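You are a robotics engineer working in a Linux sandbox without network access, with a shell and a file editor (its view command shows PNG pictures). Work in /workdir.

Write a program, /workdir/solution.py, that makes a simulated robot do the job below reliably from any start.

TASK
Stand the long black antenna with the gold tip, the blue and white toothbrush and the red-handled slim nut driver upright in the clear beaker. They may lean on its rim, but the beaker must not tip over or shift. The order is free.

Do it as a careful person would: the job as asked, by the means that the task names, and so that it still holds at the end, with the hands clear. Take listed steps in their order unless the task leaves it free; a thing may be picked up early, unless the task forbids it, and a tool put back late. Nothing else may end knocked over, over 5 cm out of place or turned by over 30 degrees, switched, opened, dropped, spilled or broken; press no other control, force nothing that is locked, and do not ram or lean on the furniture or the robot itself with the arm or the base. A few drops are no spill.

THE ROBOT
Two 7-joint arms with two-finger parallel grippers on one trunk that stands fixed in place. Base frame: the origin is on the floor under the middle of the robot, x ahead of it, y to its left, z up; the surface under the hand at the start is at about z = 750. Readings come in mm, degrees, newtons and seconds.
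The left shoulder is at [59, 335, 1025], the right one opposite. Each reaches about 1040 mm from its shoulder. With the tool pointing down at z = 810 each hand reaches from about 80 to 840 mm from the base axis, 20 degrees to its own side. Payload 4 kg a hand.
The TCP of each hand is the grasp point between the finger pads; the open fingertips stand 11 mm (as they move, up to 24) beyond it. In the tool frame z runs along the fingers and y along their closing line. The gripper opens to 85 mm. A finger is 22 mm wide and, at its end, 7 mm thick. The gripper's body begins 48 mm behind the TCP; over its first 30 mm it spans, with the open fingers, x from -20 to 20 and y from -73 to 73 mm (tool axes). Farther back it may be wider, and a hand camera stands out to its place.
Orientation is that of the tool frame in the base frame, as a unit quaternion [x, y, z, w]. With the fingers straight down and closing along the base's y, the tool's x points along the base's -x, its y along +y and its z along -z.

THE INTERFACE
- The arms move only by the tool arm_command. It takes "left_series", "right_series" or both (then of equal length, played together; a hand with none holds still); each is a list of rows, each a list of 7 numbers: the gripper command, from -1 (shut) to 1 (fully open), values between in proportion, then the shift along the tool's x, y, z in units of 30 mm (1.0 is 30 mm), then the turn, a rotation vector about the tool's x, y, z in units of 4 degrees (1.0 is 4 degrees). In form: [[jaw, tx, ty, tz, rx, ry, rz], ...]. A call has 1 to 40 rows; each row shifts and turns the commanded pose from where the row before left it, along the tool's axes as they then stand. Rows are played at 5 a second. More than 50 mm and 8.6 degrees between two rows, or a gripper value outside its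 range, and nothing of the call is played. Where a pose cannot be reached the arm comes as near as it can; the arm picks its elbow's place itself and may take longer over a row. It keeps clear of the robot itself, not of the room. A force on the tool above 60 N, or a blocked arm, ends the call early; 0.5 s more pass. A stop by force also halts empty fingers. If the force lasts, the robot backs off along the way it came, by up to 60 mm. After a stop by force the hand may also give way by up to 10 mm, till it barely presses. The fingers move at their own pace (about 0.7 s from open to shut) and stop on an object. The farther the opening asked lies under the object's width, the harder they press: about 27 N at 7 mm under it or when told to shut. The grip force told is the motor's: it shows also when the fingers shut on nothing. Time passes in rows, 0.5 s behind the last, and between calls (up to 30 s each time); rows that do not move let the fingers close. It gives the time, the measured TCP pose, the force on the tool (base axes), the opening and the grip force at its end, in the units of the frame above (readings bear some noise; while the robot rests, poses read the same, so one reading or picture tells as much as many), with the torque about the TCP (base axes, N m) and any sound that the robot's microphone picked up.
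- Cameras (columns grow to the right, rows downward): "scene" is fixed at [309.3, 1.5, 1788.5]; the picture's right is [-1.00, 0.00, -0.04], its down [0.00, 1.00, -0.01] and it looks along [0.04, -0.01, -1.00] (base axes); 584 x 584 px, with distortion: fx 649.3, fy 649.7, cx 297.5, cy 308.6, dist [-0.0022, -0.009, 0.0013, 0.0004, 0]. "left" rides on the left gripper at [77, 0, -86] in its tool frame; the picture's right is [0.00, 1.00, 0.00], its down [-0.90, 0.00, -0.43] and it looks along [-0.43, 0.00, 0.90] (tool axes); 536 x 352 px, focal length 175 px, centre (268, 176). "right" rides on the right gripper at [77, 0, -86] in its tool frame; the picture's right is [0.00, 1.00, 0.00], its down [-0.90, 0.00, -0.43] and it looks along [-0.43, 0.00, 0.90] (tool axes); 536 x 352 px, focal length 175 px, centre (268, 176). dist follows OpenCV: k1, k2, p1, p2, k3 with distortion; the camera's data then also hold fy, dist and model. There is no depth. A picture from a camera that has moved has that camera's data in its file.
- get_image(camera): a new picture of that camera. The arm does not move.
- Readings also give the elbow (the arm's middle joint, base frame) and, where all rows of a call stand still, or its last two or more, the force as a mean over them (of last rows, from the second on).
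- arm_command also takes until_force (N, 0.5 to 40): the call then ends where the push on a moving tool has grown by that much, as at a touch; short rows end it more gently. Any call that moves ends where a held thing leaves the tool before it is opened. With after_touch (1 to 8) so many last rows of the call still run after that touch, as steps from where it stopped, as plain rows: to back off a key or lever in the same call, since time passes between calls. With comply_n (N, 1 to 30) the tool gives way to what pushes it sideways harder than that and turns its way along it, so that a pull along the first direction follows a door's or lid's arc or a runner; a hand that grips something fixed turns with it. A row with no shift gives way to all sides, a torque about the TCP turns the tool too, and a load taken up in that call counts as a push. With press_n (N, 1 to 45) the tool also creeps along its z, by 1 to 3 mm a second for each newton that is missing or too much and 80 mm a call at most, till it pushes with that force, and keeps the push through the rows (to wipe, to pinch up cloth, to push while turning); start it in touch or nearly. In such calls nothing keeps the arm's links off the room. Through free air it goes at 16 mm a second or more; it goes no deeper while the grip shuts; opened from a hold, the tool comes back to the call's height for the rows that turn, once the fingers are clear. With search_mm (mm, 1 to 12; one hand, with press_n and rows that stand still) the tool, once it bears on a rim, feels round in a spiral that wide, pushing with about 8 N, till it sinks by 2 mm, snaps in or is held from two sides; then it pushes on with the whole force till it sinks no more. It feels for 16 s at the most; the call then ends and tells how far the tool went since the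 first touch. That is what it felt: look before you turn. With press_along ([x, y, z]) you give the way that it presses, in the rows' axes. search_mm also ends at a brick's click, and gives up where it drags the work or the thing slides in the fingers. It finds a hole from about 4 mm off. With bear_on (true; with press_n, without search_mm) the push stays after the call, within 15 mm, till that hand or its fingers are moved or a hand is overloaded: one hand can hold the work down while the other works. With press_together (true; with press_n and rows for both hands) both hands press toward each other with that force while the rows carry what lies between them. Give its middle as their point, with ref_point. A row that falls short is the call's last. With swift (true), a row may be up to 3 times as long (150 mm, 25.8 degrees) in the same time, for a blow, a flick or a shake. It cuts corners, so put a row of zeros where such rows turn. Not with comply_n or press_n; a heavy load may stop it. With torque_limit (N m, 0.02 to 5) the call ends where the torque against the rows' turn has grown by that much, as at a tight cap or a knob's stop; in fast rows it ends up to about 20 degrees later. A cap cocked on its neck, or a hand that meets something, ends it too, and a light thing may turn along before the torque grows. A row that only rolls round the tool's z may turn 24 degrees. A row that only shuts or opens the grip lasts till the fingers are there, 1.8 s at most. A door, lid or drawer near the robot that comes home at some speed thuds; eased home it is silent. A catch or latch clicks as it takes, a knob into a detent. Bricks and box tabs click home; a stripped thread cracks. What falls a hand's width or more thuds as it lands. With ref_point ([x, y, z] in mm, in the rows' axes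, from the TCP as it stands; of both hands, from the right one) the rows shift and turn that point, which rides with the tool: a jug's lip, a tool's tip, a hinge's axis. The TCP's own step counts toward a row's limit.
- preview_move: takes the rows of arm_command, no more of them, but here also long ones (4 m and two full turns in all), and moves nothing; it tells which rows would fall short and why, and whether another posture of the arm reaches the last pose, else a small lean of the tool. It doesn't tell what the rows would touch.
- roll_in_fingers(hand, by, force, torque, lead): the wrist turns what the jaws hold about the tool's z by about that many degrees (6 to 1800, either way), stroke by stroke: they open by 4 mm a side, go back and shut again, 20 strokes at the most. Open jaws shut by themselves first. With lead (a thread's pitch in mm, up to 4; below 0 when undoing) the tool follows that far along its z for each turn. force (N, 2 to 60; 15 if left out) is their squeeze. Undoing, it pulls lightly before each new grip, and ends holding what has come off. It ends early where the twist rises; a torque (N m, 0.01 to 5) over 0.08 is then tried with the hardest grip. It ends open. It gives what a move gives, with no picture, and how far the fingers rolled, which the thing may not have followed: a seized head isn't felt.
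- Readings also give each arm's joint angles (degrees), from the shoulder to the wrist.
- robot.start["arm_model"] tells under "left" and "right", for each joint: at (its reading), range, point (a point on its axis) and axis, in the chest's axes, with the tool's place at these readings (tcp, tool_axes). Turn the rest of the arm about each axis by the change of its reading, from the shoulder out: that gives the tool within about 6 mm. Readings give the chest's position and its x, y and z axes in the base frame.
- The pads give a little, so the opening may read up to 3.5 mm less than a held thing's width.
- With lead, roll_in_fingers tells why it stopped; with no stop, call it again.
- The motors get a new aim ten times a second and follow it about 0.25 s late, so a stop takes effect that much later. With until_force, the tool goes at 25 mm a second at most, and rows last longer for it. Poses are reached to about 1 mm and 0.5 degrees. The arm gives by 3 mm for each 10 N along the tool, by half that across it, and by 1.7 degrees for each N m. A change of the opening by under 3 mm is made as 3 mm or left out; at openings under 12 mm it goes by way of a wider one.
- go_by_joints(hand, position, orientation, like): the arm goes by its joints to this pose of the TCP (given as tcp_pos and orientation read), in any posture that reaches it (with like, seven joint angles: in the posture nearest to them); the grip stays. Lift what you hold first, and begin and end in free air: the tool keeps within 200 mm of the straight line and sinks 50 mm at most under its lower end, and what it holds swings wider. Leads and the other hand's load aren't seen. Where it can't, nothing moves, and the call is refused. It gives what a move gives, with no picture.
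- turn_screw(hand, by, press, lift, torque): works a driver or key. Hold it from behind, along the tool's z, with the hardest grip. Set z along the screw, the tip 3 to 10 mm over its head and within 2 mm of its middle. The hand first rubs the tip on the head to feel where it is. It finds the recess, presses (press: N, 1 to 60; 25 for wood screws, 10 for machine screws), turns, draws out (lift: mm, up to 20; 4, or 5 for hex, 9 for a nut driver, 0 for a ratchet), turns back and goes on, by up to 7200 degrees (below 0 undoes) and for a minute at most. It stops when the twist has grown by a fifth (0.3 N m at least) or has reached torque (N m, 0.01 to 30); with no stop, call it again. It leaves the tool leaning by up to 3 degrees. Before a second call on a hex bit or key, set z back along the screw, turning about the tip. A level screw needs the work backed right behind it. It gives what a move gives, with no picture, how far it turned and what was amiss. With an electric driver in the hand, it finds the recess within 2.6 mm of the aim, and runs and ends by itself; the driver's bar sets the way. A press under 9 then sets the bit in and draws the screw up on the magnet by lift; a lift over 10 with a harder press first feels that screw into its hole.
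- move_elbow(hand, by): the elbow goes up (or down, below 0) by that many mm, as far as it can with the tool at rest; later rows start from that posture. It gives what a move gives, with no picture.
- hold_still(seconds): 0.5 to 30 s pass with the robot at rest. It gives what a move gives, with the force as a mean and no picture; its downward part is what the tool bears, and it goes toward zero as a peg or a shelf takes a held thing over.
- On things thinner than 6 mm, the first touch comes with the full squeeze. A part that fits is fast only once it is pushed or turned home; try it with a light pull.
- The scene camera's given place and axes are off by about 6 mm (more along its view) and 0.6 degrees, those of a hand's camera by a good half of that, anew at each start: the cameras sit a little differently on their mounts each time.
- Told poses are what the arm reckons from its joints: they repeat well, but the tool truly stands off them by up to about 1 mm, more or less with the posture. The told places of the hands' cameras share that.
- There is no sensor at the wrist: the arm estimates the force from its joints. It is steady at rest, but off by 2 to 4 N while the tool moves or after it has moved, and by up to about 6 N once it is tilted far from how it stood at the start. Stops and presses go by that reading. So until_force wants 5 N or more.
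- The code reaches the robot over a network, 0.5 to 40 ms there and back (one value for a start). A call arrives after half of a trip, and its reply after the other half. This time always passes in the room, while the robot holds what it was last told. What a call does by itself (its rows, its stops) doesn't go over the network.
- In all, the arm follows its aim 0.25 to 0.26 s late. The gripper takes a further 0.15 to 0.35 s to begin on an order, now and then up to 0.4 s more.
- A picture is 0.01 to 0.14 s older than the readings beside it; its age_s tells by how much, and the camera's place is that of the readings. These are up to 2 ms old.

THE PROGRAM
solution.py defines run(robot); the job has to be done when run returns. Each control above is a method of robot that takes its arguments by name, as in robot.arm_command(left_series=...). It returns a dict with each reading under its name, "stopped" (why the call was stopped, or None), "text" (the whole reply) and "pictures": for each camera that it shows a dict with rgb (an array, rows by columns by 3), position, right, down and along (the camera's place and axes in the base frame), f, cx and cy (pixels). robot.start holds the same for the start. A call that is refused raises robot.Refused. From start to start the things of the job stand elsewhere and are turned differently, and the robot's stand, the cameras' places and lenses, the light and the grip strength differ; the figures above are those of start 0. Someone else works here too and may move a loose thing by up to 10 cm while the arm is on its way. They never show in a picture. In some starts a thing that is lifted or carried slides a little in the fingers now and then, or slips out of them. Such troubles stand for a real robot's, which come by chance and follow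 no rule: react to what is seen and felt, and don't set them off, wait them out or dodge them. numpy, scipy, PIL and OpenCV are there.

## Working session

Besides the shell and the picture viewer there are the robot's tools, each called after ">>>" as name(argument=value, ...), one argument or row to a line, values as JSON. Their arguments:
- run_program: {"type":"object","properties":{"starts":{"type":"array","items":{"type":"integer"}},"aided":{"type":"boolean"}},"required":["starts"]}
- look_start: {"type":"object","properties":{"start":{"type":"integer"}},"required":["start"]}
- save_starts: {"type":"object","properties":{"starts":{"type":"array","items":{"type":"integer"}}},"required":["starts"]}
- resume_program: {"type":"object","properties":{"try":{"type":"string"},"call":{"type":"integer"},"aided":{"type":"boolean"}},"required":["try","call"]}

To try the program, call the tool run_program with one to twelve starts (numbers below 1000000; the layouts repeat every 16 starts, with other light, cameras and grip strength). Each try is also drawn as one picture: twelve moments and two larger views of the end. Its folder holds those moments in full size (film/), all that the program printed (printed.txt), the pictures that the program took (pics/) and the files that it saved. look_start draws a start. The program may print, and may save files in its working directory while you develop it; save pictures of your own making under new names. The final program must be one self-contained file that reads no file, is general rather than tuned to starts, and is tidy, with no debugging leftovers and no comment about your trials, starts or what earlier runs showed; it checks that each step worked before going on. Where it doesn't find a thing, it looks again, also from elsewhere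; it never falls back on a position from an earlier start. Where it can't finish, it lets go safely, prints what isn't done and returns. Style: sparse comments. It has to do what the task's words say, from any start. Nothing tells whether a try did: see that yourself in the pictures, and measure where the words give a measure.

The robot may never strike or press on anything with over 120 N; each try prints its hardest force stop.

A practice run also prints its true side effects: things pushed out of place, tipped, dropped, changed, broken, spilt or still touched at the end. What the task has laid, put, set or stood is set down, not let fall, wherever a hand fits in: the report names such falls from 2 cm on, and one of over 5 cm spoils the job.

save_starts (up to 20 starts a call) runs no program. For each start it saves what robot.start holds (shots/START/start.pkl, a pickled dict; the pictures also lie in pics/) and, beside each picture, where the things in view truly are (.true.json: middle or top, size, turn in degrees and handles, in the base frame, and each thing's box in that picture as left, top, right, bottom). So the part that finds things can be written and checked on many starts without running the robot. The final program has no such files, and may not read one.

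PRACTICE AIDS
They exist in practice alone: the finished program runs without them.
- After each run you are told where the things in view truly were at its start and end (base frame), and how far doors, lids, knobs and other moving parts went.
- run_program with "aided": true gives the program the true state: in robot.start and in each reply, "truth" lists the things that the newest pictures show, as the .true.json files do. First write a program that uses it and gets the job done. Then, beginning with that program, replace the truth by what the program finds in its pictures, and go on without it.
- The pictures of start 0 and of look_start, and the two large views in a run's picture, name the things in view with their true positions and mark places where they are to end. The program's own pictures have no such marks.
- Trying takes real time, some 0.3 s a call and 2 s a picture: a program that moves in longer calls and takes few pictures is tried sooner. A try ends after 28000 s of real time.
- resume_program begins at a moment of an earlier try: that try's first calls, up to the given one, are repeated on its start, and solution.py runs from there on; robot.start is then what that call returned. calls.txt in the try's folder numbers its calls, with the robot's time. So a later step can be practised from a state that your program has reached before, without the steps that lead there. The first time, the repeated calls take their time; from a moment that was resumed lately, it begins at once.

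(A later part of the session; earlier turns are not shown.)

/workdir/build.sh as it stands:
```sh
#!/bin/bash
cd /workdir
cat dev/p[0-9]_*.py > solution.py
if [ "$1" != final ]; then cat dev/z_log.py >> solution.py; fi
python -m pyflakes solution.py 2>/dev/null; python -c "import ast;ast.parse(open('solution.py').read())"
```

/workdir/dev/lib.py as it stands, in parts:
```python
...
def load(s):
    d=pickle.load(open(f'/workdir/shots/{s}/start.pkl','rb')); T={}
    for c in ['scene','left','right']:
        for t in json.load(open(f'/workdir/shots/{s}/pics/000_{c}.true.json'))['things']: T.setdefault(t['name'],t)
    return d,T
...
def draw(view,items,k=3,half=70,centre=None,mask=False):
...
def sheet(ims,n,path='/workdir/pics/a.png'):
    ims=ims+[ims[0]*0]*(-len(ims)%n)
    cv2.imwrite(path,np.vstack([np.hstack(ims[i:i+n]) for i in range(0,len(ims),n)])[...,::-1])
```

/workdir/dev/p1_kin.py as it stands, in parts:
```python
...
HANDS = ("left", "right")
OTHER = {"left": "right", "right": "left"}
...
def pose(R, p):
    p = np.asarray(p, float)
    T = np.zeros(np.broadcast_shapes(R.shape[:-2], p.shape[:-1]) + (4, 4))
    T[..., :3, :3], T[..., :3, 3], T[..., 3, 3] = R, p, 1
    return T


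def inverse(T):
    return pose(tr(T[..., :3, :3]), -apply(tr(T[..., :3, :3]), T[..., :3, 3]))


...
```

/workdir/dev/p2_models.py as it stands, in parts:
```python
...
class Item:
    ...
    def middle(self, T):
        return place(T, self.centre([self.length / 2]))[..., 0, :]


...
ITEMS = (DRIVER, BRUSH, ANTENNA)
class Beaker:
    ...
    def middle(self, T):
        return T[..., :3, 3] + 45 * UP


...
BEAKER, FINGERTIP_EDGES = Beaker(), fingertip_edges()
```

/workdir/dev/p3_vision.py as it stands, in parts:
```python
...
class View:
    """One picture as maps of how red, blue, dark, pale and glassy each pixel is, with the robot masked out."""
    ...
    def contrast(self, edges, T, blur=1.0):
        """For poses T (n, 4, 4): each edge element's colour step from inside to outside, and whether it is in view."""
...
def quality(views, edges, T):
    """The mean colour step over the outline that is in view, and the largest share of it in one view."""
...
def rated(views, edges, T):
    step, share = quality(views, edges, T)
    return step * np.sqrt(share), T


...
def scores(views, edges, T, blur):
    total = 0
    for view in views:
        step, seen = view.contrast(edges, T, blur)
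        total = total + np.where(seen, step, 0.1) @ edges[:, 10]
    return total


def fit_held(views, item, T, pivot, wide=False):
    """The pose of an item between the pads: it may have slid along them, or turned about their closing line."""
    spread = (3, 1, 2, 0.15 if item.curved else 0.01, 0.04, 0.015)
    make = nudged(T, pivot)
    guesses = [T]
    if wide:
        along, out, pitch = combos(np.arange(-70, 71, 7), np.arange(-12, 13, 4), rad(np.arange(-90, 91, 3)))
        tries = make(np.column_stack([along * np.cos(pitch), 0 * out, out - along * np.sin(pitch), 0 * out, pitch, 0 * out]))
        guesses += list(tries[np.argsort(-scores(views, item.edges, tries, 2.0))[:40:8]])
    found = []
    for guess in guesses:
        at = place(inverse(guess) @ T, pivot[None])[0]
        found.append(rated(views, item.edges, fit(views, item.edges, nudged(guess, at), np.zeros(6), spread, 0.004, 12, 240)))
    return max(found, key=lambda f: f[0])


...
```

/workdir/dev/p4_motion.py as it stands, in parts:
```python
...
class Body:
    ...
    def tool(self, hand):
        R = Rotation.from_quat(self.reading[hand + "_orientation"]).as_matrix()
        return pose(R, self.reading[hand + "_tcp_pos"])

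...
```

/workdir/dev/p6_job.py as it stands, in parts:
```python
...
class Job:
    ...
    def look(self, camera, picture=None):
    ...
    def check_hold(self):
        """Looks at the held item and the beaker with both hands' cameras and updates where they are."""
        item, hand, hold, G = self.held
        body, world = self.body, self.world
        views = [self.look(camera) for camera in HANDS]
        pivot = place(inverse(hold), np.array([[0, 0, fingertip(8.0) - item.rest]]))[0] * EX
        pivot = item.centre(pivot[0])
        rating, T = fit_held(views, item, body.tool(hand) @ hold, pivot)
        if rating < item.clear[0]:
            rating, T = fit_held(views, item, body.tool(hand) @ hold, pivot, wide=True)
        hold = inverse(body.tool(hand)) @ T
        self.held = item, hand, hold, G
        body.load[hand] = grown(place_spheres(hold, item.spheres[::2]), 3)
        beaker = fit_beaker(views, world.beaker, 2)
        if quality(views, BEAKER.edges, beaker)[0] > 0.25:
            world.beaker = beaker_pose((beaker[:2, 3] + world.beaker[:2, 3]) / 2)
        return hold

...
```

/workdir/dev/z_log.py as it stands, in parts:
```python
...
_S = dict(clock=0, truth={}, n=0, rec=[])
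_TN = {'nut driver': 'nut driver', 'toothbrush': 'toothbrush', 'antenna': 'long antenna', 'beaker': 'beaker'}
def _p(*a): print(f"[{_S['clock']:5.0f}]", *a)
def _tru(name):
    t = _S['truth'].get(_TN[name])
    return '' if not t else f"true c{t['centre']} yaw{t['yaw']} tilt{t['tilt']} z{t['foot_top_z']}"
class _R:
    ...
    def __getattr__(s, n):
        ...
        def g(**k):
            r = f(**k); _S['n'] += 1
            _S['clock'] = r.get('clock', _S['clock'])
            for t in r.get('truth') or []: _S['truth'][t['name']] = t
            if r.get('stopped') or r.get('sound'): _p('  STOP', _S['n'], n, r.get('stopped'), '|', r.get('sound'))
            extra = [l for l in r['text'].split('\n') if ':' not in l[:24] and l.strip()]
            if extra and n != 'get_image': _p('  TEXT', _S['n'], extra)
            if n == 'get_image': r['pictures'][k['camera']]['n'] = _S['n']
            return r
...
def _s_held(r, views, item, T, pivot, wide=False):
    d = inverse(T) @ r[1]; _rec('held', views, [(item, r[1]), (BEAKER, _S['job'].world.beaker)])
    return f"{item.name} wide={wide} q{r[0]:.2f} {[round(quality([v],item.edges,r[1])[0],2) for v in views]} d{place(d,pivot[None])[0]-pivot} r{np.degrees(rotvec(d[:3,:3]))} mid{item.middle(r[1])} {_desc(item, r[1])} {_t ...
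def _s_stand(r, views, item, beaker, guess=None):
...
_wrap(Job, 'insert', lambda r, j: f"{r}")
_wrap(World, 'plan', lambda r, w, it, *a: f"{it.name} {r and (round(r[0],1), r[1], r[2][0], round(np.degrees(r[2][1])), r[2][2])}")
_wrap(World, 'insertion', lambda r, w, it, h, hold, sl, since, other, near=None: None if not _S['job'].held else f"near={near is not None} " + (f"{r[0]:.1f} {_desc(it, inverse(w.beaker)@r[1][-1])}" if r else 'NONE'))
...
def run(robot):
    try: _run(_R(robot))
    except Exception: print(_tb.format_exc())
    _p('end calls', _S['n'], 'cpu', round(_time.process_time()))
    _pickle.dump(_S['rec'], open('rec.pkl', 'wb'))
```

>>> run_program(
  starts=[1,2],
  aided=true,
)

```text
start 1: the program ran to its end; ended at 155 s after 79 calls; force stops 0; side effects: nut driver is still touched; picture: runs/007_start1/film.png
truly, at the start (base frame, mm): toothbrush middle [503.0, -220.0, 758.0], turned -121.0 degrees; beaker middle [413.0, -16.0, 785.0], turned 115.0 degrees; nut driver middle [673.0, 69.0, 759.0], turned 97.0 degrees; long antenna middle [471.0, 284.0, 755.0], turned 9.0 degrees; front right bare motor middle [612.0, -284.0, 771.0], turned to -0.0 degrees (shut 0.0, open 360.0); sponge middle [340.0, -380.0, 766.0]; third head strap link middle [670.0, -90.0, 762.0], turned to -0.0 degrees (shut -60.0, open 60.0); second head strap link middle [683.0, -119.0, 762.0], turned to -0.0 degrees (shut -60.0, open 60.0); first head strap link middle [709.0, -134.0, 762.0], turned to -0.0 degrees (shut -60.0, open 60.0); fourth head strap link middle [691.0, -64.0, 762.0], turned to -0.0 degrees (shut -60.0, open 60.0); spiral cable wrap middle [708.0, -102.0, 756.0], turned 112.0 degrees; fifth head strap link middle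 [726.0, -57.0, 762.0], turned to -0.0 degrees (shut -60.0, open 60.0)
truly, at the end (base frame, mm): toothbrush middle [503.0, -220.0, 758.0], turned -121.0 degrees; beaker middle [413.0, -16.0, 785.0], turned 115.0 degrees; nut driver middle [408.0, -26.0, 837.0], turned -111.0 degrees; long antenna middle [471.0, 284.0, 755.0], turned 9.0 degrees; third head strap link middle [670.0, -90.0, 762.0], turned to -0.0 degrees (shut -60.0, open 60.0); fourth head strap link middle [691.0, -64.0, 762.0], turned to -0.0 degrees (shut -60.0, open 60.0); second head strap link middle [683.0, -119.0, 762.0], turned to -0.0 degrees (shut -60.0, open 60.0); spiral cable wrap middle [708.0, -102.0, 756.0], turned 112.0 degrees; fifth head strap link middle [726.0, -57.0, 762.0], turned to -0.0 degrees (shut -60.0, open 60.0); first head strap link middle [709.0, -134.0, 762.0], turned to -0.0 degrees (shut -60.0, open 60.0); front right bare motor middle [612.0, -284.0, 771.0], turned to -0.0 degrees (shut 0.0, open 360.0); sixth head strap link middle [758.0, -62.0, 762.0], turned to -0.0 degrees (shut -60.0, open 60.0); sponge middle [340.0, -380.0, 766.0]; seventh head strap link middle [788.0, -52.0, 761.0], turned to -0.0 degrees (shut -60.0, open 60.0); rear right bare motor middle [754.0, -238.0, 771.0], turned to -0.0 degrees (shut 0.0, open 360.0); eighth head strap link middle [822.0, -21.0, 762.0], turned to -0.0 degrees (shut -60.0, open 60.0)
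truly, parts that move: front right bare motor turns from 0 (shut) to 360 (open) degrees: -0 at the start, -0 to -0 on the way, -0 at the end; third head strap link turns from -60 (shut) to 60 (open) degrees: -0 at the start, -0 to -0 on the way, -0 at the end; second head strap link turns from -60 (shut) to 60 (open) degrees: -0 at the start, -0 to -0 on the way, -0 at the end; first head strap link turns from -60 (shut) to 60 (open) degrees: -0 at the start, -0 to -0 on the way, -0 at the end; fourth head strap link turns from -60 (shut) to 60 (open) degrees: -0 at the start, -0 to -0 on the way, -0 at the end; fifth head strap link turns from -60 (shut) to 60 (open) degrees: -0 at the start, -0 to -0 on the way, -0 at the end; sixth head strap link turns from -60 (shut) to 60 (open) degrees: -0 at the start, -0 to -0 on the way, -0 at the end; rear right bare motor turns from 0 (shut) to 360 (open) degrees: -0 at the start, -0 to -0 on the way, -0 at the end
54]   TEXT 77 ["left joints allow a turn about the tool's z of: [280.0, -150.0]"]
[  154] fit_held nut driver wide=False q0.25 [np.float64(0.1), np.float64(0.43)] d[3.1 0.3 0.2] r[-0.  -0.1  0.3] mid[407.9 -25.8 840.2] foot[408.8 -23.7 762.3] lean1.6@-113 true c[408.0, -26.0, 837.0] yaw-111.0 tilt89 z[759.0, 914.0] (0.1s #79)
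Traceback (most recent call last):
  File "solution.py", line 1377, in run
    try: _run(_R(robot))
         ~~~~^^^^^^^^^^^
  File "solution.py", line 1309, in run
    Job(robot).work()
    ~~~~~~~~~~~~~~~^^
  File "solution.py", line 1303, in work
    self.stand(item)
    ~~~~~~~~~~^^^^^^
  File "solution.py", line 1291, in stand
    if self.pick(item, *plan[1:]) and not self.insert():
                                          ~~~~~~~~~~~^^
  File "solution.py", line 1341, in g
    t = _time.process_time(); r = f(*a, **k)
                                  ~^^^^^^^^^
  File "solution.py", line 1258, in insert
    hold = self.check_hold()
  File "solution.py", line 1341, in g
    t = _time.process_time(); r = f(*a, **k)
                                  ~^^^^^^^^^
  File "solution.py", line 1224, in check_hold
    rating, T = fit_held(views, item, body.tool(hand) @ hold, pivot, wide=True)
                ~~~~~~~~^^^^^^^^^^^^^^^^^^^^^^^^^^^^^^^^^^^^^^^^^^^^^^^^^^^^^^^
  File "solution.py", line 1341, in g
    t = _time.process_time(); r = f(*a, **k)
                                  ~^^^^^^^^^
  File "solution.py", line 575, in fit_held
    guesses += list(tries[np.argsort(-scores(views, item.edges, tries, 2.0))[:40:8]])
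                                      ~~~~~~^^^^^^^^^^^^^^^^^^^^^^^^^^^^^^^
  File "solution.py", line 562, in scores
    step, seen = view.contrast(edges, T, blur)
                 ~~~~~~~~~~~~~^^^^^^^^^^^^^^^^
  File "solution.py", line 396, in contrast
    values[..., colour == c] = self.sample(self.maps[int(c)], u[..., colour == c], v[..., colour == c])
                               ~~~~~~~~~~~^^^^^^^^^^^^^^^^^^^^^^^^^^^^^^^^^^^^^^^^^^^^^^^^^^^^^^^^^^^^^
  File "solution.py", line 367, in sample
    return cv2.remap(image, u.reshape(shape), v.reshape(shape), cv2.INTER_LINEAR).reshape(u.shape)
           ~~~~~~~~~^^^^^^^^^^^^^^^^^^^^^^^^^^^^^^^^^^^^^^^^^^^^^^^^^^^^^^^^^^^^^
cv2.error: OpenCV(4.12.0) /io/opencv/modules/imgproc/src/imgwarp.cpp:1713: error: (-215:Assertion failed) dst.cols < SHRT_MAX && dst.rows < SHRT_MAX && src.cols < SHRT_MAX && src.rows < SHRT_MAX in function 'remap'


[  154] end calls 79 cpu 26

start 2: the program ran to its end; ended at 179 s after 90 calls; force stops 0; side effects: nut driver is still touched; picture: runs/007_start2/film.png
truly, at the start (base frame, mm): toothbrush middle [402.0, 83.0, 758.0], turned 76.0 degrees; beaker middle [429.0, -93.0, 785.0], turned 153.0 degrees; nut driver middle [592.0, 25.0, 759.0], turned 64.0 degrees; long antenna middle [454.0, 268.0, 755.0], turned -161.0 degrees; front right bare motor middle [612.0, -284.0, 771.0], turned to -0.0 degrees (shut 0.0, open 360.0); third head strap link middle [670.0, -90.0, 762.0], turned to -0.0 degrees (shut -60.0, open 60.0); second head strap link middle [683.0, -119.0, 762.0], turned to -0.0 degrees (shut -60.0, open 60.0); fourth head strap link middle [691.0, -64.0, 762.0], turned to -0.0 degrees (shut -60.0, open 60.0)
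truly, at the end (base frame, mm): toothbrush middle [402.0, 83.0, 758.0], turned 76.0 degrees; beaker middle [429.0, -93.0, 785.0], turned 153.0 degrees; nut driver middle [418.0, -102.0, 878.0], turned -126.0 degrees; long antenna middle [454.0, 268.0, 755.0], turned -161.0 degrees; third head strap link middle [670.0, -90.0, 762.0], turned to -0.0 degrees (shut -60.0, open 60.0); second head strap link middle [683.0, -119.0, 762.0], turned to -0.0 degrees (shut -60.0, open 60.0); front right bare motor middle [612.0, -284.0, 771.0], turned to -0.0 degrees (shut 0.0, open 360.0); fourth head strap link middle [691.0, -64.0, 762.0], turned to -0.0 degrees (shut -60.0, open 60.0); spiral cable wrap middle [708.0, -102.0, 756.0], turned 112.0 degrees; first head strap link middle [709.0, -134.0, 762.0], turned to -0.0 degrees (shut -60.0, open 60.0); sponge middle [340.0, -380.0, 766.0]; fifth head strap link middle [726.0, -57.0, 762.0], turned to -0.0 degrees (shut -60.0, open 60.0); rear right bare motor middle [754.0, -238.0, 771.0], turned to -0.0 degrees (shut 0.0, open 360.0); bare quadcopter middle [715.0, -338.0, 780.0], turned -162.0 degrees; video goggles middle [829.0, -129.0, 783.0], turned -167.0 degrees; front left bare motor middle [663.0, -442.0, 771.0], turned to 0.0 degrees (shut 0.0, open 360.0)
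truly, parts that move: front right bare motor turns from 0 (shut) to 360 (open) degrees: -0 at the start, -0 to -0 on the way, -0 at the end; third head strap link turns from -60 (shut) to 60 (open) degrees: -0 at the start, -0 to -0 on the way, -0 at the end; second head strap link turns from -60 (shut) to 60 (open) degrees: -0 at the start, -0 to -0 on the way, -0 at the end; fourth head strap link turns from -60 (shut) to 60 (open) degrees: -0 at the start, -0 to -0 on the way, -0 at the end; first head strap link turns from -60 (shut) to 60 (open) degrees: -0 at the start, -0 to -0 on the way, -0 at the end; fifth head strap link turns from -60 (shut) to 60 (open) degrees: -0 at the start, -0 to -0 on the way, -0 at the end; rear right bare motor turns from 0 (shut) to 360 (open) degrees: -0 at the start, -0 to -0 on the way, -0 at the end; sixth head strap link turns from -60 (shut) to 60 (open) degrees: -0 at the start, -0 to -0 on the way, -0 at the end
XT 88 ["left joints allow a turn about the tool's z of: [250.0, -140.0]"]
[  179] fit_held nut driver wide=False q0.35 [np.float64(0.11), np.float64(0.46)] d[0.2 0.1 0.1] r[-0.  -0.4  0.1] mid[ 419.9 -101.3  877.7] foot[ 421.  -100.2  799.7] lean1.1@-134 true c[418.0, -102.0, 878.0] yaw-126.0 tilt87 z[800.0, 956.0] (0.1s #90)
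Traceback (most recent call last):
  File "solution.py", line 1377, in run
    try: _run(_R(robot))
         ~~~~^^^^^^^^^^^
  File "solution.py", line 1309, in run
    Job(robot).work()
    ~~~~~~~~~~~~~~~^^
  File "solution.py", line 1303, in work
    self.stand(item)
    ~~~~~~~~~~^^^^^^
  File "solution.py", line 1291, in stand
    if self.pick(item, *plan[1:]) and not self.insert():
                                          ~~~~~~~~~~~^^
  File "solution.py", line 1341, in g
    t = _time.process_time(); r = f(*a, **k)
                                  ~^^^^^^^^^
  File "solution.py", line 1258, in insert
    hold = self.check_hold()
  File "solution.py", line 1341, in g
    t = _time.process_time(); r = f(*a, **k)
                                  ~^^^^^^^^^
  File "solution.py", line 1224, in check_hold
    rating, T = fit_held(views, item, body.tool(hand) @ hold, pivot, wide=True)
                ~~~~~~~~^^^^^^^^^^^^^^^^^^^^^^^^^^^^^^^^^^^^^^^^^^^^^^^^^^^^^^^
  File "solution.py", line 1341, in g
    t = _time.process_time(); r = f(*a, **k)
                                  ~^^^^^^^^^
  File "solution.py", line 575, in fit_held
    guesses += list(tries[np.argsort(-scores(views, item.edges, tries, 2.0))[:40:8]])
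                                      ~~~~~~^^^^^^^^^^^^^^^^^^^^^^^^^^^^^^^
  File "solution.py", line 562, in scores
    step, seen = view.contrast(edges, T, blur)
                 ~~~~~~~~~~~~~^^^^^^^^^^^^^^^^
  File "solution.py", line 396, in contrast
    values[..., colour == c] = self.sample(self.maps[int(c)], u[..., colour == c], v[..., colour == c])
                               ~~~~~~~~~~~^^^^^^^^^^^^^^^^^^^^^^^^^^^^^^^^^^^^^^^^^^^^^^^^^^^^^^^^^^^^^
  File "solution.py", line 367, in sample
    return cv2.remap(image, u.reshape(shape), v.reshape(shape), cv2.INTER_LINEAR).reshape(u.shape)
           ~~~~~~~~~^^^^^^^^^^^^^^^^^^^^^^^^^^^^^^^^^^^^^^^^^^^^^^^^^^^^^^^^^^^^^
cv2.error: OpenCV(4.12.0) /io/opencv/modules/imgproc/src/imgwarp.cpp:1713: error: (-215:Assertion failed) dst.cols < SHRT_MAX && dst.rows < SHRT_MAX && src.cols < SHRT_MAX && src.rows < SHRT_MAX in function 'remap'


[  179] end calls 90 cpu 29
```

```bash
cd /workdir; grep -v TEXT runs/007_start1/printed.txt | head -24 | cut -c1-330; grep -v TEXT runs/007_start2/printed.txt | head -24| cut -c1-330; ls runs/007_start1 runs/007_start1/pics | head -40
cat > dev/show.py <<'E'
exec(open('/workdir/dev/lib.py').read())
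TH={t.name:t for t in ITEMS+(BEAKER,)}
def recs(run): return pickle.load(open(glob.glob(f'/workdir/runs/{run}/rec.pkl')[0],'rb'))
def mkview(v):
    n,pic,P,vis=v; V=View(pic,np.zeros((0,4))); V.pose=P; V.visible=np.unpackbits(vis)[:V.wood.size].reshape(V.wood.shape)>0; return V
if __name__=='__main__':
    R=recs(sys.argv[1]); ims=[]
    if len(sys.argv)==2: print([(i,r[0],r[1]) for i,r in enumerate(R)]); sys.exit()
    half=int(os.environ.get('H',130)); k=float(os.environ.get('K',2))
    for i in sys.argv[2:]:
        tag,n,views,things=R[int(i)]
        for v in views:
            V=mkview(v); th=[(TH[nm].edges,T) for nm,T in things]
            c=TH[things[0][0]].middle(things[0][1]) if things else V.pose[:3,3]+200*V.pose[:3,2]
            im=draw(V,[] if os.environ.get('RAW') else th,k,half,c,True); cv2.putText(im,f'{i} {tag} #{v[0]}',(4,14),0,.5,(255,255,0),1); ims.append(im)
    sheet(ims,int(os.environ.get('N',min(len(ims),4 if len(ims)>6 or len(ims)==4 else 3))))
E
python dev/show.py 007_start1
```

```text
[   16] recognise beaker [413.7 -16.1 795. ] yaw0 q0.92 e0.81 true c[413.0, -16.0, 785.0] yaw115.0 tilt0 z[750.0, 820.0] (0.2s #6)
[   51] find_beaker beaker [413.2 -16.2] true c[413.0, -16.0, 785.0] yaw115.0 tilt0 z[750.0, 820.0] mounts [array([-1.7, -1.2, -1.2]), array([ 2.6, -0.6,  2.2])] (4.4s #25)
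[   70] recognise nut driver [672.7  68.2 758.7] yaw97 q0.68 e0.55 true c[673.0, 69.0, 759.0] yaw97.0 tilt0 z[750.0, 767.0] (0.8s #34)
[   89] recognise toothbrush [ 503.1 -220.1  754.5] yaw-120 q0.75 e0.70 true c[503.0, -220.0, 758.0] yaw-121.0 tilt0 z[750.0, 767.0] (0.9s #42)
[  107] recognise antenna [470.  297.8 754.5] yaw-171 q0.75 e0.66 true c[471.0, 284.0, 755.0] yaw9.0 tilt0 z[748.0, 761.0] (1.7s #49)
[  107] plan nut driver (np.float64(0.7), 'left', np.int64(118), 0, np.int64(1)) (0.6s #49)
[  115] recognise nut driver [672.6  68.6 758.7] yaw97 q0.67 e0.63 true c[673.0, 69.0, 759.0] yaw97.0 tilt0 z[750.0, 767.0] (0.0s #53)
[  118] recognise nut driver [672.9  68.  758.7] yaw97 q0.56 e0.45 true c[673.0, 69.0, 759.0] yaw97.0 tilt0 z[750.0, 767.0] (0.0s #56)
[  128] pick nut driver True w5.6 z24.4 (0.4s #61)
[  128] insertion near=False 0.3 foot[-1.9 -7.3  6.5] lean11.8@-105 (0.2s #61)
[  148] fit_held nut driver wide=False q0.49 [np.float64(0.48), np.float64(0.54)] d[ 2.  -0.4 -0.9] r[ 0.   1.3 -0.3] mid[428.2  38.  936.1] foot[430.   41.8 858.2] lean3.2@-115 true c[429.0, 38.0, 935.0] yaw-122.0 tilt88 z[857.0, 1013.0] (0.1s #72)
[  148] check_hold beaker [413.6 -16.2] w5.6 true c[413.0, -16.0, 785.0] yaw115.0 tilt0 z[750.0, 820.0] (0.3s #72)
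[  148] insertion near=True 0.2 foot[-3.8 -6.5  6.5] lean11.8@-120 (0.2s #72)
[  152] fit_held nut driver wide=False q0.49 [np.float64(0.5), np.float64(0.54)] d[-0.3 -0.5  1.2] r[-0.  -1.  -0.3] mid[407.2 -25.7 876.8] foot[407.8 -24.8 798.8] lean0.8@-122 true c[408.0, -27.0, 876.0] yaw-91.0 tilt89 z[799.0, 954.0] (0.1s #76)
[  152] check_hold beaker [413.3 -15.8] w5.6 true c[413.0, -16.0, 785.0] yaw115.0 tilt0 z[750.0, 820.0] (0.4s #76)
[  154] fit_held nut driver wide=False q0.25 [np.float64(0.1), np.float64(0.43)] d[3.1 0.3 0.2] r[-0.  -0.1  0.3] mid[407.9 -25.8 840.2] foot[408.8 -23.7 762.3] lean1.6@-113 true c[408.0, -26.0, 837.0] yaw-111.0 tilt89 z[759.0, 914.0] (0.1s #79)
Traceback (most recent call last):
  File "solution.py", line 1377, in run
    try: _run(_R(robot))
         ~~~~^^^^^^^^^^^
  File "solution.py", line 1309, in run
    Job(robot).work()
    ~~~~~~~~~~~~~~~^^
  File "solution.py", line 1303, in work
[   14] recognise beaker [429.1 -93.1 795. ] yaw0 q0.96 e0.90 true c[429.0, -93.0, 785.0] yaw153.0 tilt0 z[750.0, 820.0] (0.2s #5)
[   49] find_beaker beaker [428.7 -93.1] true c[429.0, -93.0, 785.0] yaw153.0 tilt0 z[750.0, 820.0] mounts [array([-1.1, -4.4, -8.4]), array([0.9, 5.6, 6.8])] (4.3s #23)
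[   68] recognise nut driver [591.   25.4 758.7] yaw64 q0.65 e0.56 true c[592.0, 25.0, 759.0] yaw64.0 tilt0 z[750.0, 767.0] (0.8s #32)
[   76] recognise toothbrush [401.3  82.6 754.5] yaw76 q0.66 e0.57 true c[402.0, 83.0, 758.0] yaw76.0 tilt0 z[750.0, 767.0] (0.9s #34)
[   84] recognise antenna [457.3 255.1 754.5] yaw20 q0.70 e0.55 true c[454.0, 268.0, 755.0] yaw-161.0 tilt0 z[748.0, 761.0] (1.6s #36)
[   84] plan nut driver (np.float64(0.8), 'right', np.int64(118), 0, np.int64(-1)) (0.7s #36)
[  102] recognise nut driver [591.7  23.5 758.7] yaw64 q0.57 e0.31 true c[592.0, 25.0, 759.0] yaw64.0 tilt0 z[750.0, 767.0] (0.0s #45)
[  106] recognise nut driver NONE true c[650.0, 35.0, 759.0] yaw62.0 tilt0 z[750.0, 767.0] (0.0s #48)
[  129] recognise nut driver [647.9  35.  758.7] yaw62 q0.65 e0.56 true c[650.0, 35.0, 759.0] yaw62.0 tilt0 z[750.0, 767.0] (0.8s #61)
[  129] pick nut driver False w85.0 (3.0s #61)
[  129] plan nut driver (np.float64(0.8), 'left', np.int64(118), 0, np.int64(-1)) (0.5s #61)
[  137] recognise nut driver [648.2  34.4 758.7] yaw62 q0.55 e0.37 true c[650.0, 35.0, 759.0] yaw62.0 tilt0 z[750.0, 767.0] (0.0s #64)
[  140] recognise nut driver [647.9  33.2 758.7] yaw61 q0.45 e0.37 true c[650.0, 35.0, 759.0] yaw62.0 tilt0 z[750.0, 767.0] (0.0s #67)
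[  150] pick nut driver True w5.6 z23.1 (0.4s #72)
[  150] insertion near=False 0.4 foot[ 1.9 -7.3  6.5] lean11.8@-75 (0.3s #72)
[  175] fit_held nut driver wide=False q0.39 [np.float64(0.08), np.float64(0.51)] d[2.5 1.2 1. ] r[-0.  -1.1 -0.4] mid[452.1 -38.9 936.8] foot[451.9 -38.1 858.8] lean0.6@-74 true c[450.0, -40.0, 937.0] yaw-89.0 tilt88 z[859.0, 1015.0] (0.1s #86)
[  175] check_hold beaker [429.  -92.6] w5.6 true c[429.0, -93.0, 785.0] yaw153.0 tilt0 z[750.0, 820.0] (0.4s #86)
[  175] insertion near=True 0.0 foot[-5.3 -5.3  6.5] lean11.8@-135 (0.2s #86)
[  179] fit_held nut driver wide=False q0.35 [np.float64(0.11), np.float64(0.46)] d[0.2 0.1 0.1] r[-0.  -0.4  0.1] mid[ 419.9 -101.3  877.7] foot[ 421.  -100.2  799.7] lean1.1@-134 true c[418.0, -102.0, 878.0] yaw-126.0 tilt87 z[800.0, 956.0] (0.1s #90)
Traceback (most recent call last):
  File "solution.py", line 1377, in run
    try: _run(_R(robot))
         ~~~~^^^^^^^^^^^
  File "solution.py", line 1309, in run
runs/007_start1:
calls.txt
film
film.png
pics
printed.txt
rec.pkl
solution.py

runs/007_start1/pics:
000_left.json
000_left.png
000_right.json
000_right.png
000_scene.json
000_scene.png
008_right.json
008_right.png
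021_left.json
021_left.png
033_right.json
033_right.png
045_left.json
045_left.png
056_right.json
056_right.png
065_left.json
065_left.png
070_left.json
070_left.png
074_left.json
074_left.png
093_left.json
093_left.png
094_right.json
094_right.png
097_left.json
097_left.png
098_right.json
098_right.png
[(0, 'recog', 6), (1, 'recog', 34), (2, 'recog', 42), (3, 'recog', 49), (4, 'recog', 53), (5, 'recog', 56), (6, 'held', 72), (7, 'held', 76), (8, 'held', 79)]
```

```bash
cd /workdir; H=130 K=1.6 N=3 python dev/show.py 007_start1 6 7 8; cp pics/a.png pics/b.png;  python dev/show.py 007_start2;  H=130 K=1.6 N=4 python dev/show.py 007_start2 9 10
```

```text
[(0, 'recog', 5), (1, 'recog', 32), (2, 'recog', 34), (3, 'recog', 36), (4, 'recog', 45), (5, 'norecog', 48), (6, 'recog', 61), (7, 'recog', 64), (8, 'recog', 67), (9, 'held', 86), (10, 'held', 90)]
```

View /workdir/pics/b.png

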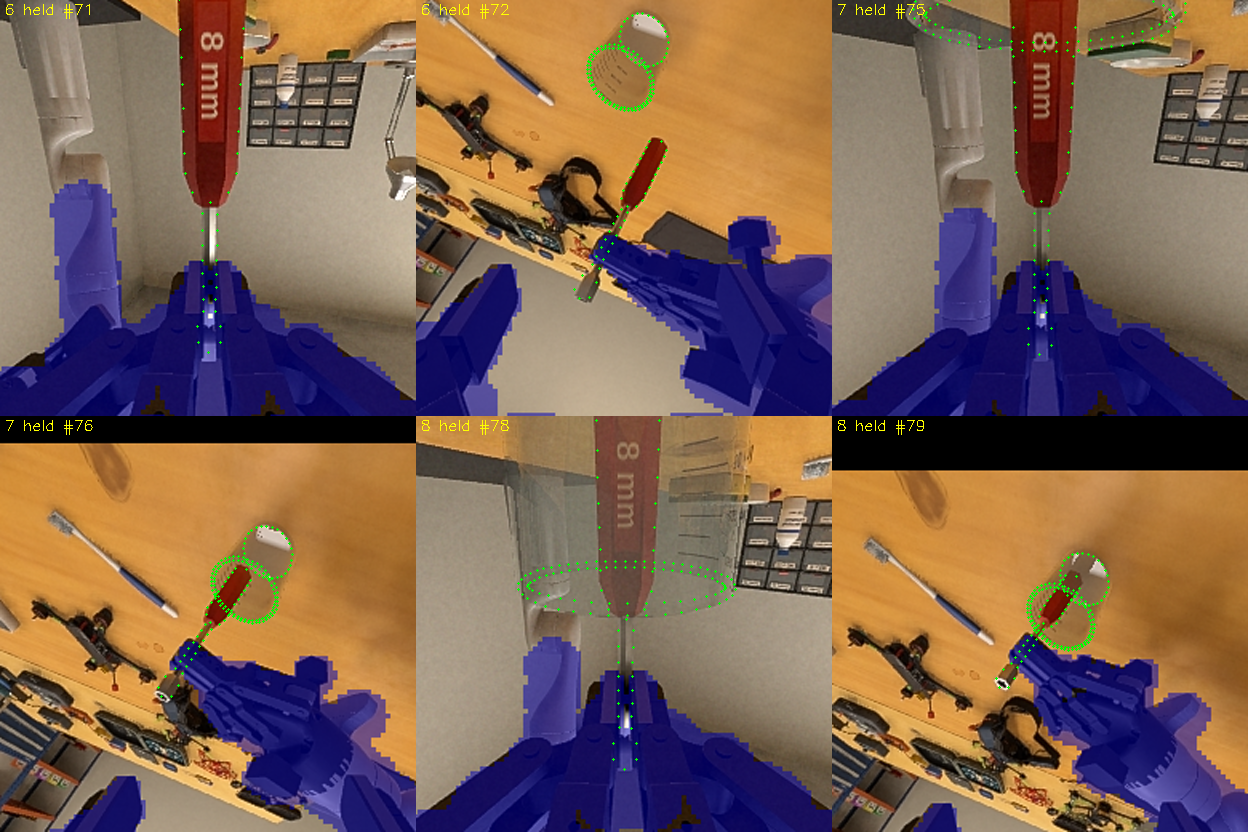

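View /workdir/pics/a.png

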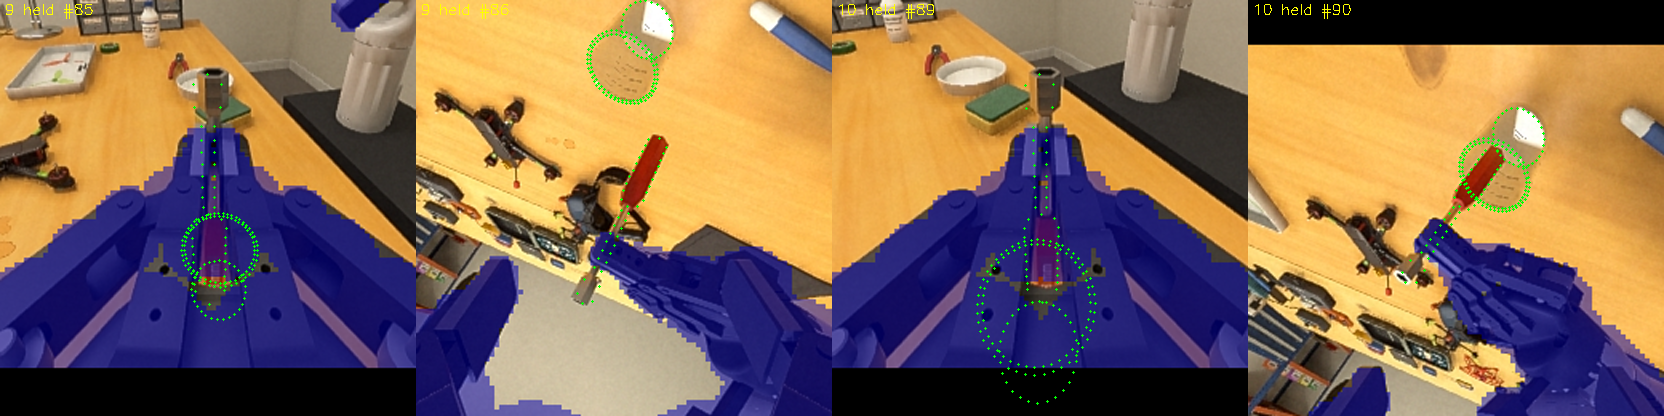

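```bash
cd /workdir; python - <<'E'
p='dev/p3_vision.py'; s=open(p).read()
s=s.replace('''    total = 0
    for view in views:
        step, seen = view.contrast(edges, T, blur)
        total = total + np.where(seen, step, 0.1) @ edges[:, 10]
    return total
''','''    total = np.zeros(len(T))
    for view in views:
        for i in range(0, len(T), 1000):
            step, seen = view.contrast(edges, T[i:i + 1000], blur)
            total[i:i + 1000] += np.where(seen, step, 0.1) @ edges[:, 10]
    return total
''')
s=s.replace("spread = (3, 1, 2, 0.15 if item.curved else 0.01, 0.04, 0.015)","spread = (3, 0.1, 1.5, 0.15 if item.curved else 0.01, 0.04, 0.002)")
open(p,'w').write(s)
p='dev/p6_job.py'; s=open(p).read()
s=s.replace('''        views = [self.look(camera) for camera in HANDS]
        pivot''','''        views = [self.look(OTHER[hand])]
        pivot''')
s=s.replace('''        hold = inverse(body.tool(hand)) @ T
        self.held = item, hand, hold, G
        body.load''','''        if rating > rated(views, item.edges, body.tool(hand) @ hold)[0] + 0.04:
            hold = inverse(body.tool(hand)) @ T
        self.held = item, hand, hold, G
        body.load''')
s=s.replace("if rating < item.clear[0]:\n            rating, T = fit_held","if rating < 0.8 * item.clear[0]:\n            rating, T = fit_held")
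open(p,'w').write(s)
p='dev/z_log.py'; s=open(p).read()
s=s.replace('''def _p(*a): print(f"[{_S['clock']:5.0f}]", *a)''','''_F = open('log.txt', 'w')
def _p(*a): print(f"[{_S['clock']:4.0f}]", *a, file=_F, flush=True)''')
s=s.replace("""if ':' not in l[:24] and l.strip()]""","""if ':' not in l[:24] and l.strip() and 'joints allow' not in l]""")
s=s.replace("[round(quality([v],item.edges,r[1])[0],2) for v in views]","rated(views,item.edges,T)[0]:.2f")
s=s.replace("(round(r[0],1), r[1], r[2][0], round(np.degrees(r[2][1])), r[2][2])","(round(float(r[0]),1), r[1], int(r[2][0]), round(np.degrees(r[2][1])), int(r[2][2]))")
s=s.replace("except Exception: print(_tb.format_exc())","except Exception as e: _p(_tb.format_exc()); print('CRASH', repr(e))")
s=s.replace('''f"true c{t['centre']} yaw{t['yaw']} tilt{t['tilt']} z{t['foot_top_z']}"''','''f"TRUE{[int(v) for v in t['centre']]} y{t['yaw']:.0f} t{t['tilt']} z{int(t['foot_top_z'][0])}"''')
open(p,'w').write(s)
E
./build.sh
```

```text
(no output)
```

>>> run_program(
  starts=[1,2],
  aided=true,
)

```text
start 1: the program ran to its end; ended at 516 s after 273 calls; force stops 0; side effects: none; picture: runs/008_start1/film.png
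truly, at the start (base frame, mm): toothbrush middle [503.0, -220.0, 758.0], turned -121.0 degrees; beaker middle [413.0, -16.0, 785.0], turned 115.0 degrees; nut driver middle [673.0, 69.0, 759.0], turned 97.0 degrees; long antenna middle [471.0, 284.0, 755.0], turned 9.0 degrees; front right bare motor middle [612.0, -284.0, 771.0], turned to -0.0 degrees (shut 0.0, open 360.0); sponge middle [340.0, -380.0, 766.0]; third head strap link middle [670.0, -90.0, 762.0], turned to -0.0 degrees (shut -60.0, open 60.0); second head strap link middle [683.0, -119.0, 762.0], turned to -0.0 degrees (shut -60.0, open 60.0); first head strap link middle [709.0, -134.0, 762.0], turned to -0.0 degrees (shut -60.0, open 60.0); fourth head strap link middle [691.0, -64.0, 762.0], turned to -0.0 degrees (shut -60.0, open 60.0); spiral cable wrap middle [708.0, -102.0, 756.0], turned 112.0 degrees; fifth head strap link middle [726.0, -57.0, 762.0], turned to -0.0 degrees (shut -60.0, open 60.0)
truly, at the end (base frame, mm): toothbrush middle [429.0, -43.0, 835.0], turned -81.0 degrees; beaker middle [412.0, -16.0, 785.0], turned 117.0 degrees; nut driver middle [404.0, -23.0, 832.0], turned 168.0 degrees; long antenna middle [372.0, -38.0, 854.0], turned 18.0 degrees; cleaning dish middle [340.0, -530.0, 763.0], turned 180.0 degrees; pliers middle [372.0, -680.0, 758.0], turned -100.0 degrees; dish cloth middle [399.0, 520.0, 751.0], its own corners [[534.0, 681.0, 751.0], [240.0, 654.0, 752.0], [262.0, 361.0, 751.0], [560.0, 383.0, 752.0]], 100% lying open; sponge middle [340.0, -380.0, 766.0]
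truly, parts that move: front right bare motor turns from 0 (shut) to 360 (open) degrees: -0 at the start, -0 to -0 on the way, -0 at the end; third head strap link turns from -60 (shut) to 60 (open) degrees: -0 at the start, -0 to -0 on the way, -0 at the end; second head strap link turns from -60 (shut) to 60 (open) degrees: -0 at the start, -0 to -0 on the way, -0 at the end; first head strap link turns from -60 (shut) to 60 (open) degrees: -0 at the start, -0 to -0 on the way, -0 at the end; fourth head strap link turns from -60 (shut) to 60 (open) degrees: -0 at the start, -0 to -0 on the way, -0 at the end; fifth head strap link turns from -60 (shut) to 60 (open) degrees: -0 at the start, -0 to -0 on the way, -0 at the end; sixth head strap link turns from -60 (shut) to 60 (open) degrees: -0 at the start, -0 to -0 on the way, -0 at the end; rear right bare motor turns from 0 (shut) to 360 (open) degrees: -0 at the start, -0 to -0 on the way, -0 at the end
solution.py:386: RuntimeWarning: invalid value encountered in sqrt
  radius = np.where(side == 0, wide, np.sqrt(wide ** 2 * (1 - upness) + tall ** 2 * upness))

start 2: the program ran to its end; ended at 336 s after 178 calls; force stops 0; side effects: none; picture: runs/008_start2/film.png
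truly, at the start (base frame, mm): toothbrush middle [402.0, 83.0, 758.0], turned 76.0 degrees; beaker middle [429.0, -93.0, 785.0], turned 153.0 degrees; nut driver middle [592.0, 25.0, 759.0], turned 64.0 degrees; long antenna middle [454.0, 268.0, 755.0], turned -161.0 degrees; front right bare motor middle [612.0, -284.0, 771.0], turned to -0.0 degrees (shut 0.0, open 360.0); third head strap link middle [670.0, -90.0, 762.0], turned to -0.0 degrees (shut -60.0, open 60.0); second head strap link middle [683.0, -119.0, 762.0], turned to -0.0 degrees (shut -60.0, open 60.0); fourth head strap link middle [691.0, -64.0, 762.0], turned to -0.0 degrees (shut -60.0, open 60.0)
truly, at the end (base frame, mm): toothbrush middle [448.0, -122.0, 831.0], turned -41.0 degrees; beaker middle [429.0, -93.0, 785.0], turned 153.0 degrees; nut driver middle [424.0, -71.0, 832.0], turned 115.0 degrees; long antenna middle [468.0, -116.0, 855.0], turned 154.0 degrees; cleaning dish middle [340.0, -530.0, 763.0], turned 180.0 degrees; pliers middle [372.0, -680.0, 758.0], turned -100.0 degrees; dish cloth middle [399.0, 520.0, 751.0], its own corners [[534.0, 681.0, 751.0], [240.0, 654.0, 752.0], [262.0, 361.0, 751.0], [560.0, 383.0, 752.0]], 100% lying open; sponge middle [340.0, -380.0, 766.0]; lid middle [440.0, -900.0, 893.0], turned 150.0 degrees; alcohol bottle middle [440.0, -900.0, 824.0], turned 150.0 degrees
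truly, parts that move: front right bare motor turns from 0 (shut) to 360 (open) degrees: -0 at the start, -0 to -0 on the way, -0 at the end; third head strap link turns from -60 (shut) to 60 (open) degrees: -0 at the start, -0 to -0 on the way, -0 at the end; second head strap link turns from -60 (shut) to 60 (open) degrees: -0 at the start, -0 to -0 on the way, -0 at the end; fourth head strap link turns from -60 (shut) to 60 (open) degrees: -0 at the start, -0 to -0 on the way, -0 at the end; first head strap link turns from -60 (shut) to 60 (open) degrees: -0 at the start, -0 to -0 on the way, -0 at the end; fifth head strap link turns from -60 (shut) to 60 (open) degrees: -0 at the start, -0 to -0 on the way, -0 at the end; rear right bare motor turns from 0 (shut) to 360 (open) degrees: -0 at the start, -0 to -0 on the way, -0 at the end; sixth head strap link turns from -60 (shut) to 60 (open) degrees: -0 at the start, -0 to -0 on the way, -0 at the end
solution.py:386: RuntimeWarning: invalid value encountered in sqrt
  radius = np.where(side == 0, wide, np.sqrt(wide ** 2 * (1 - upness) + tall ** 2 * upness))
```

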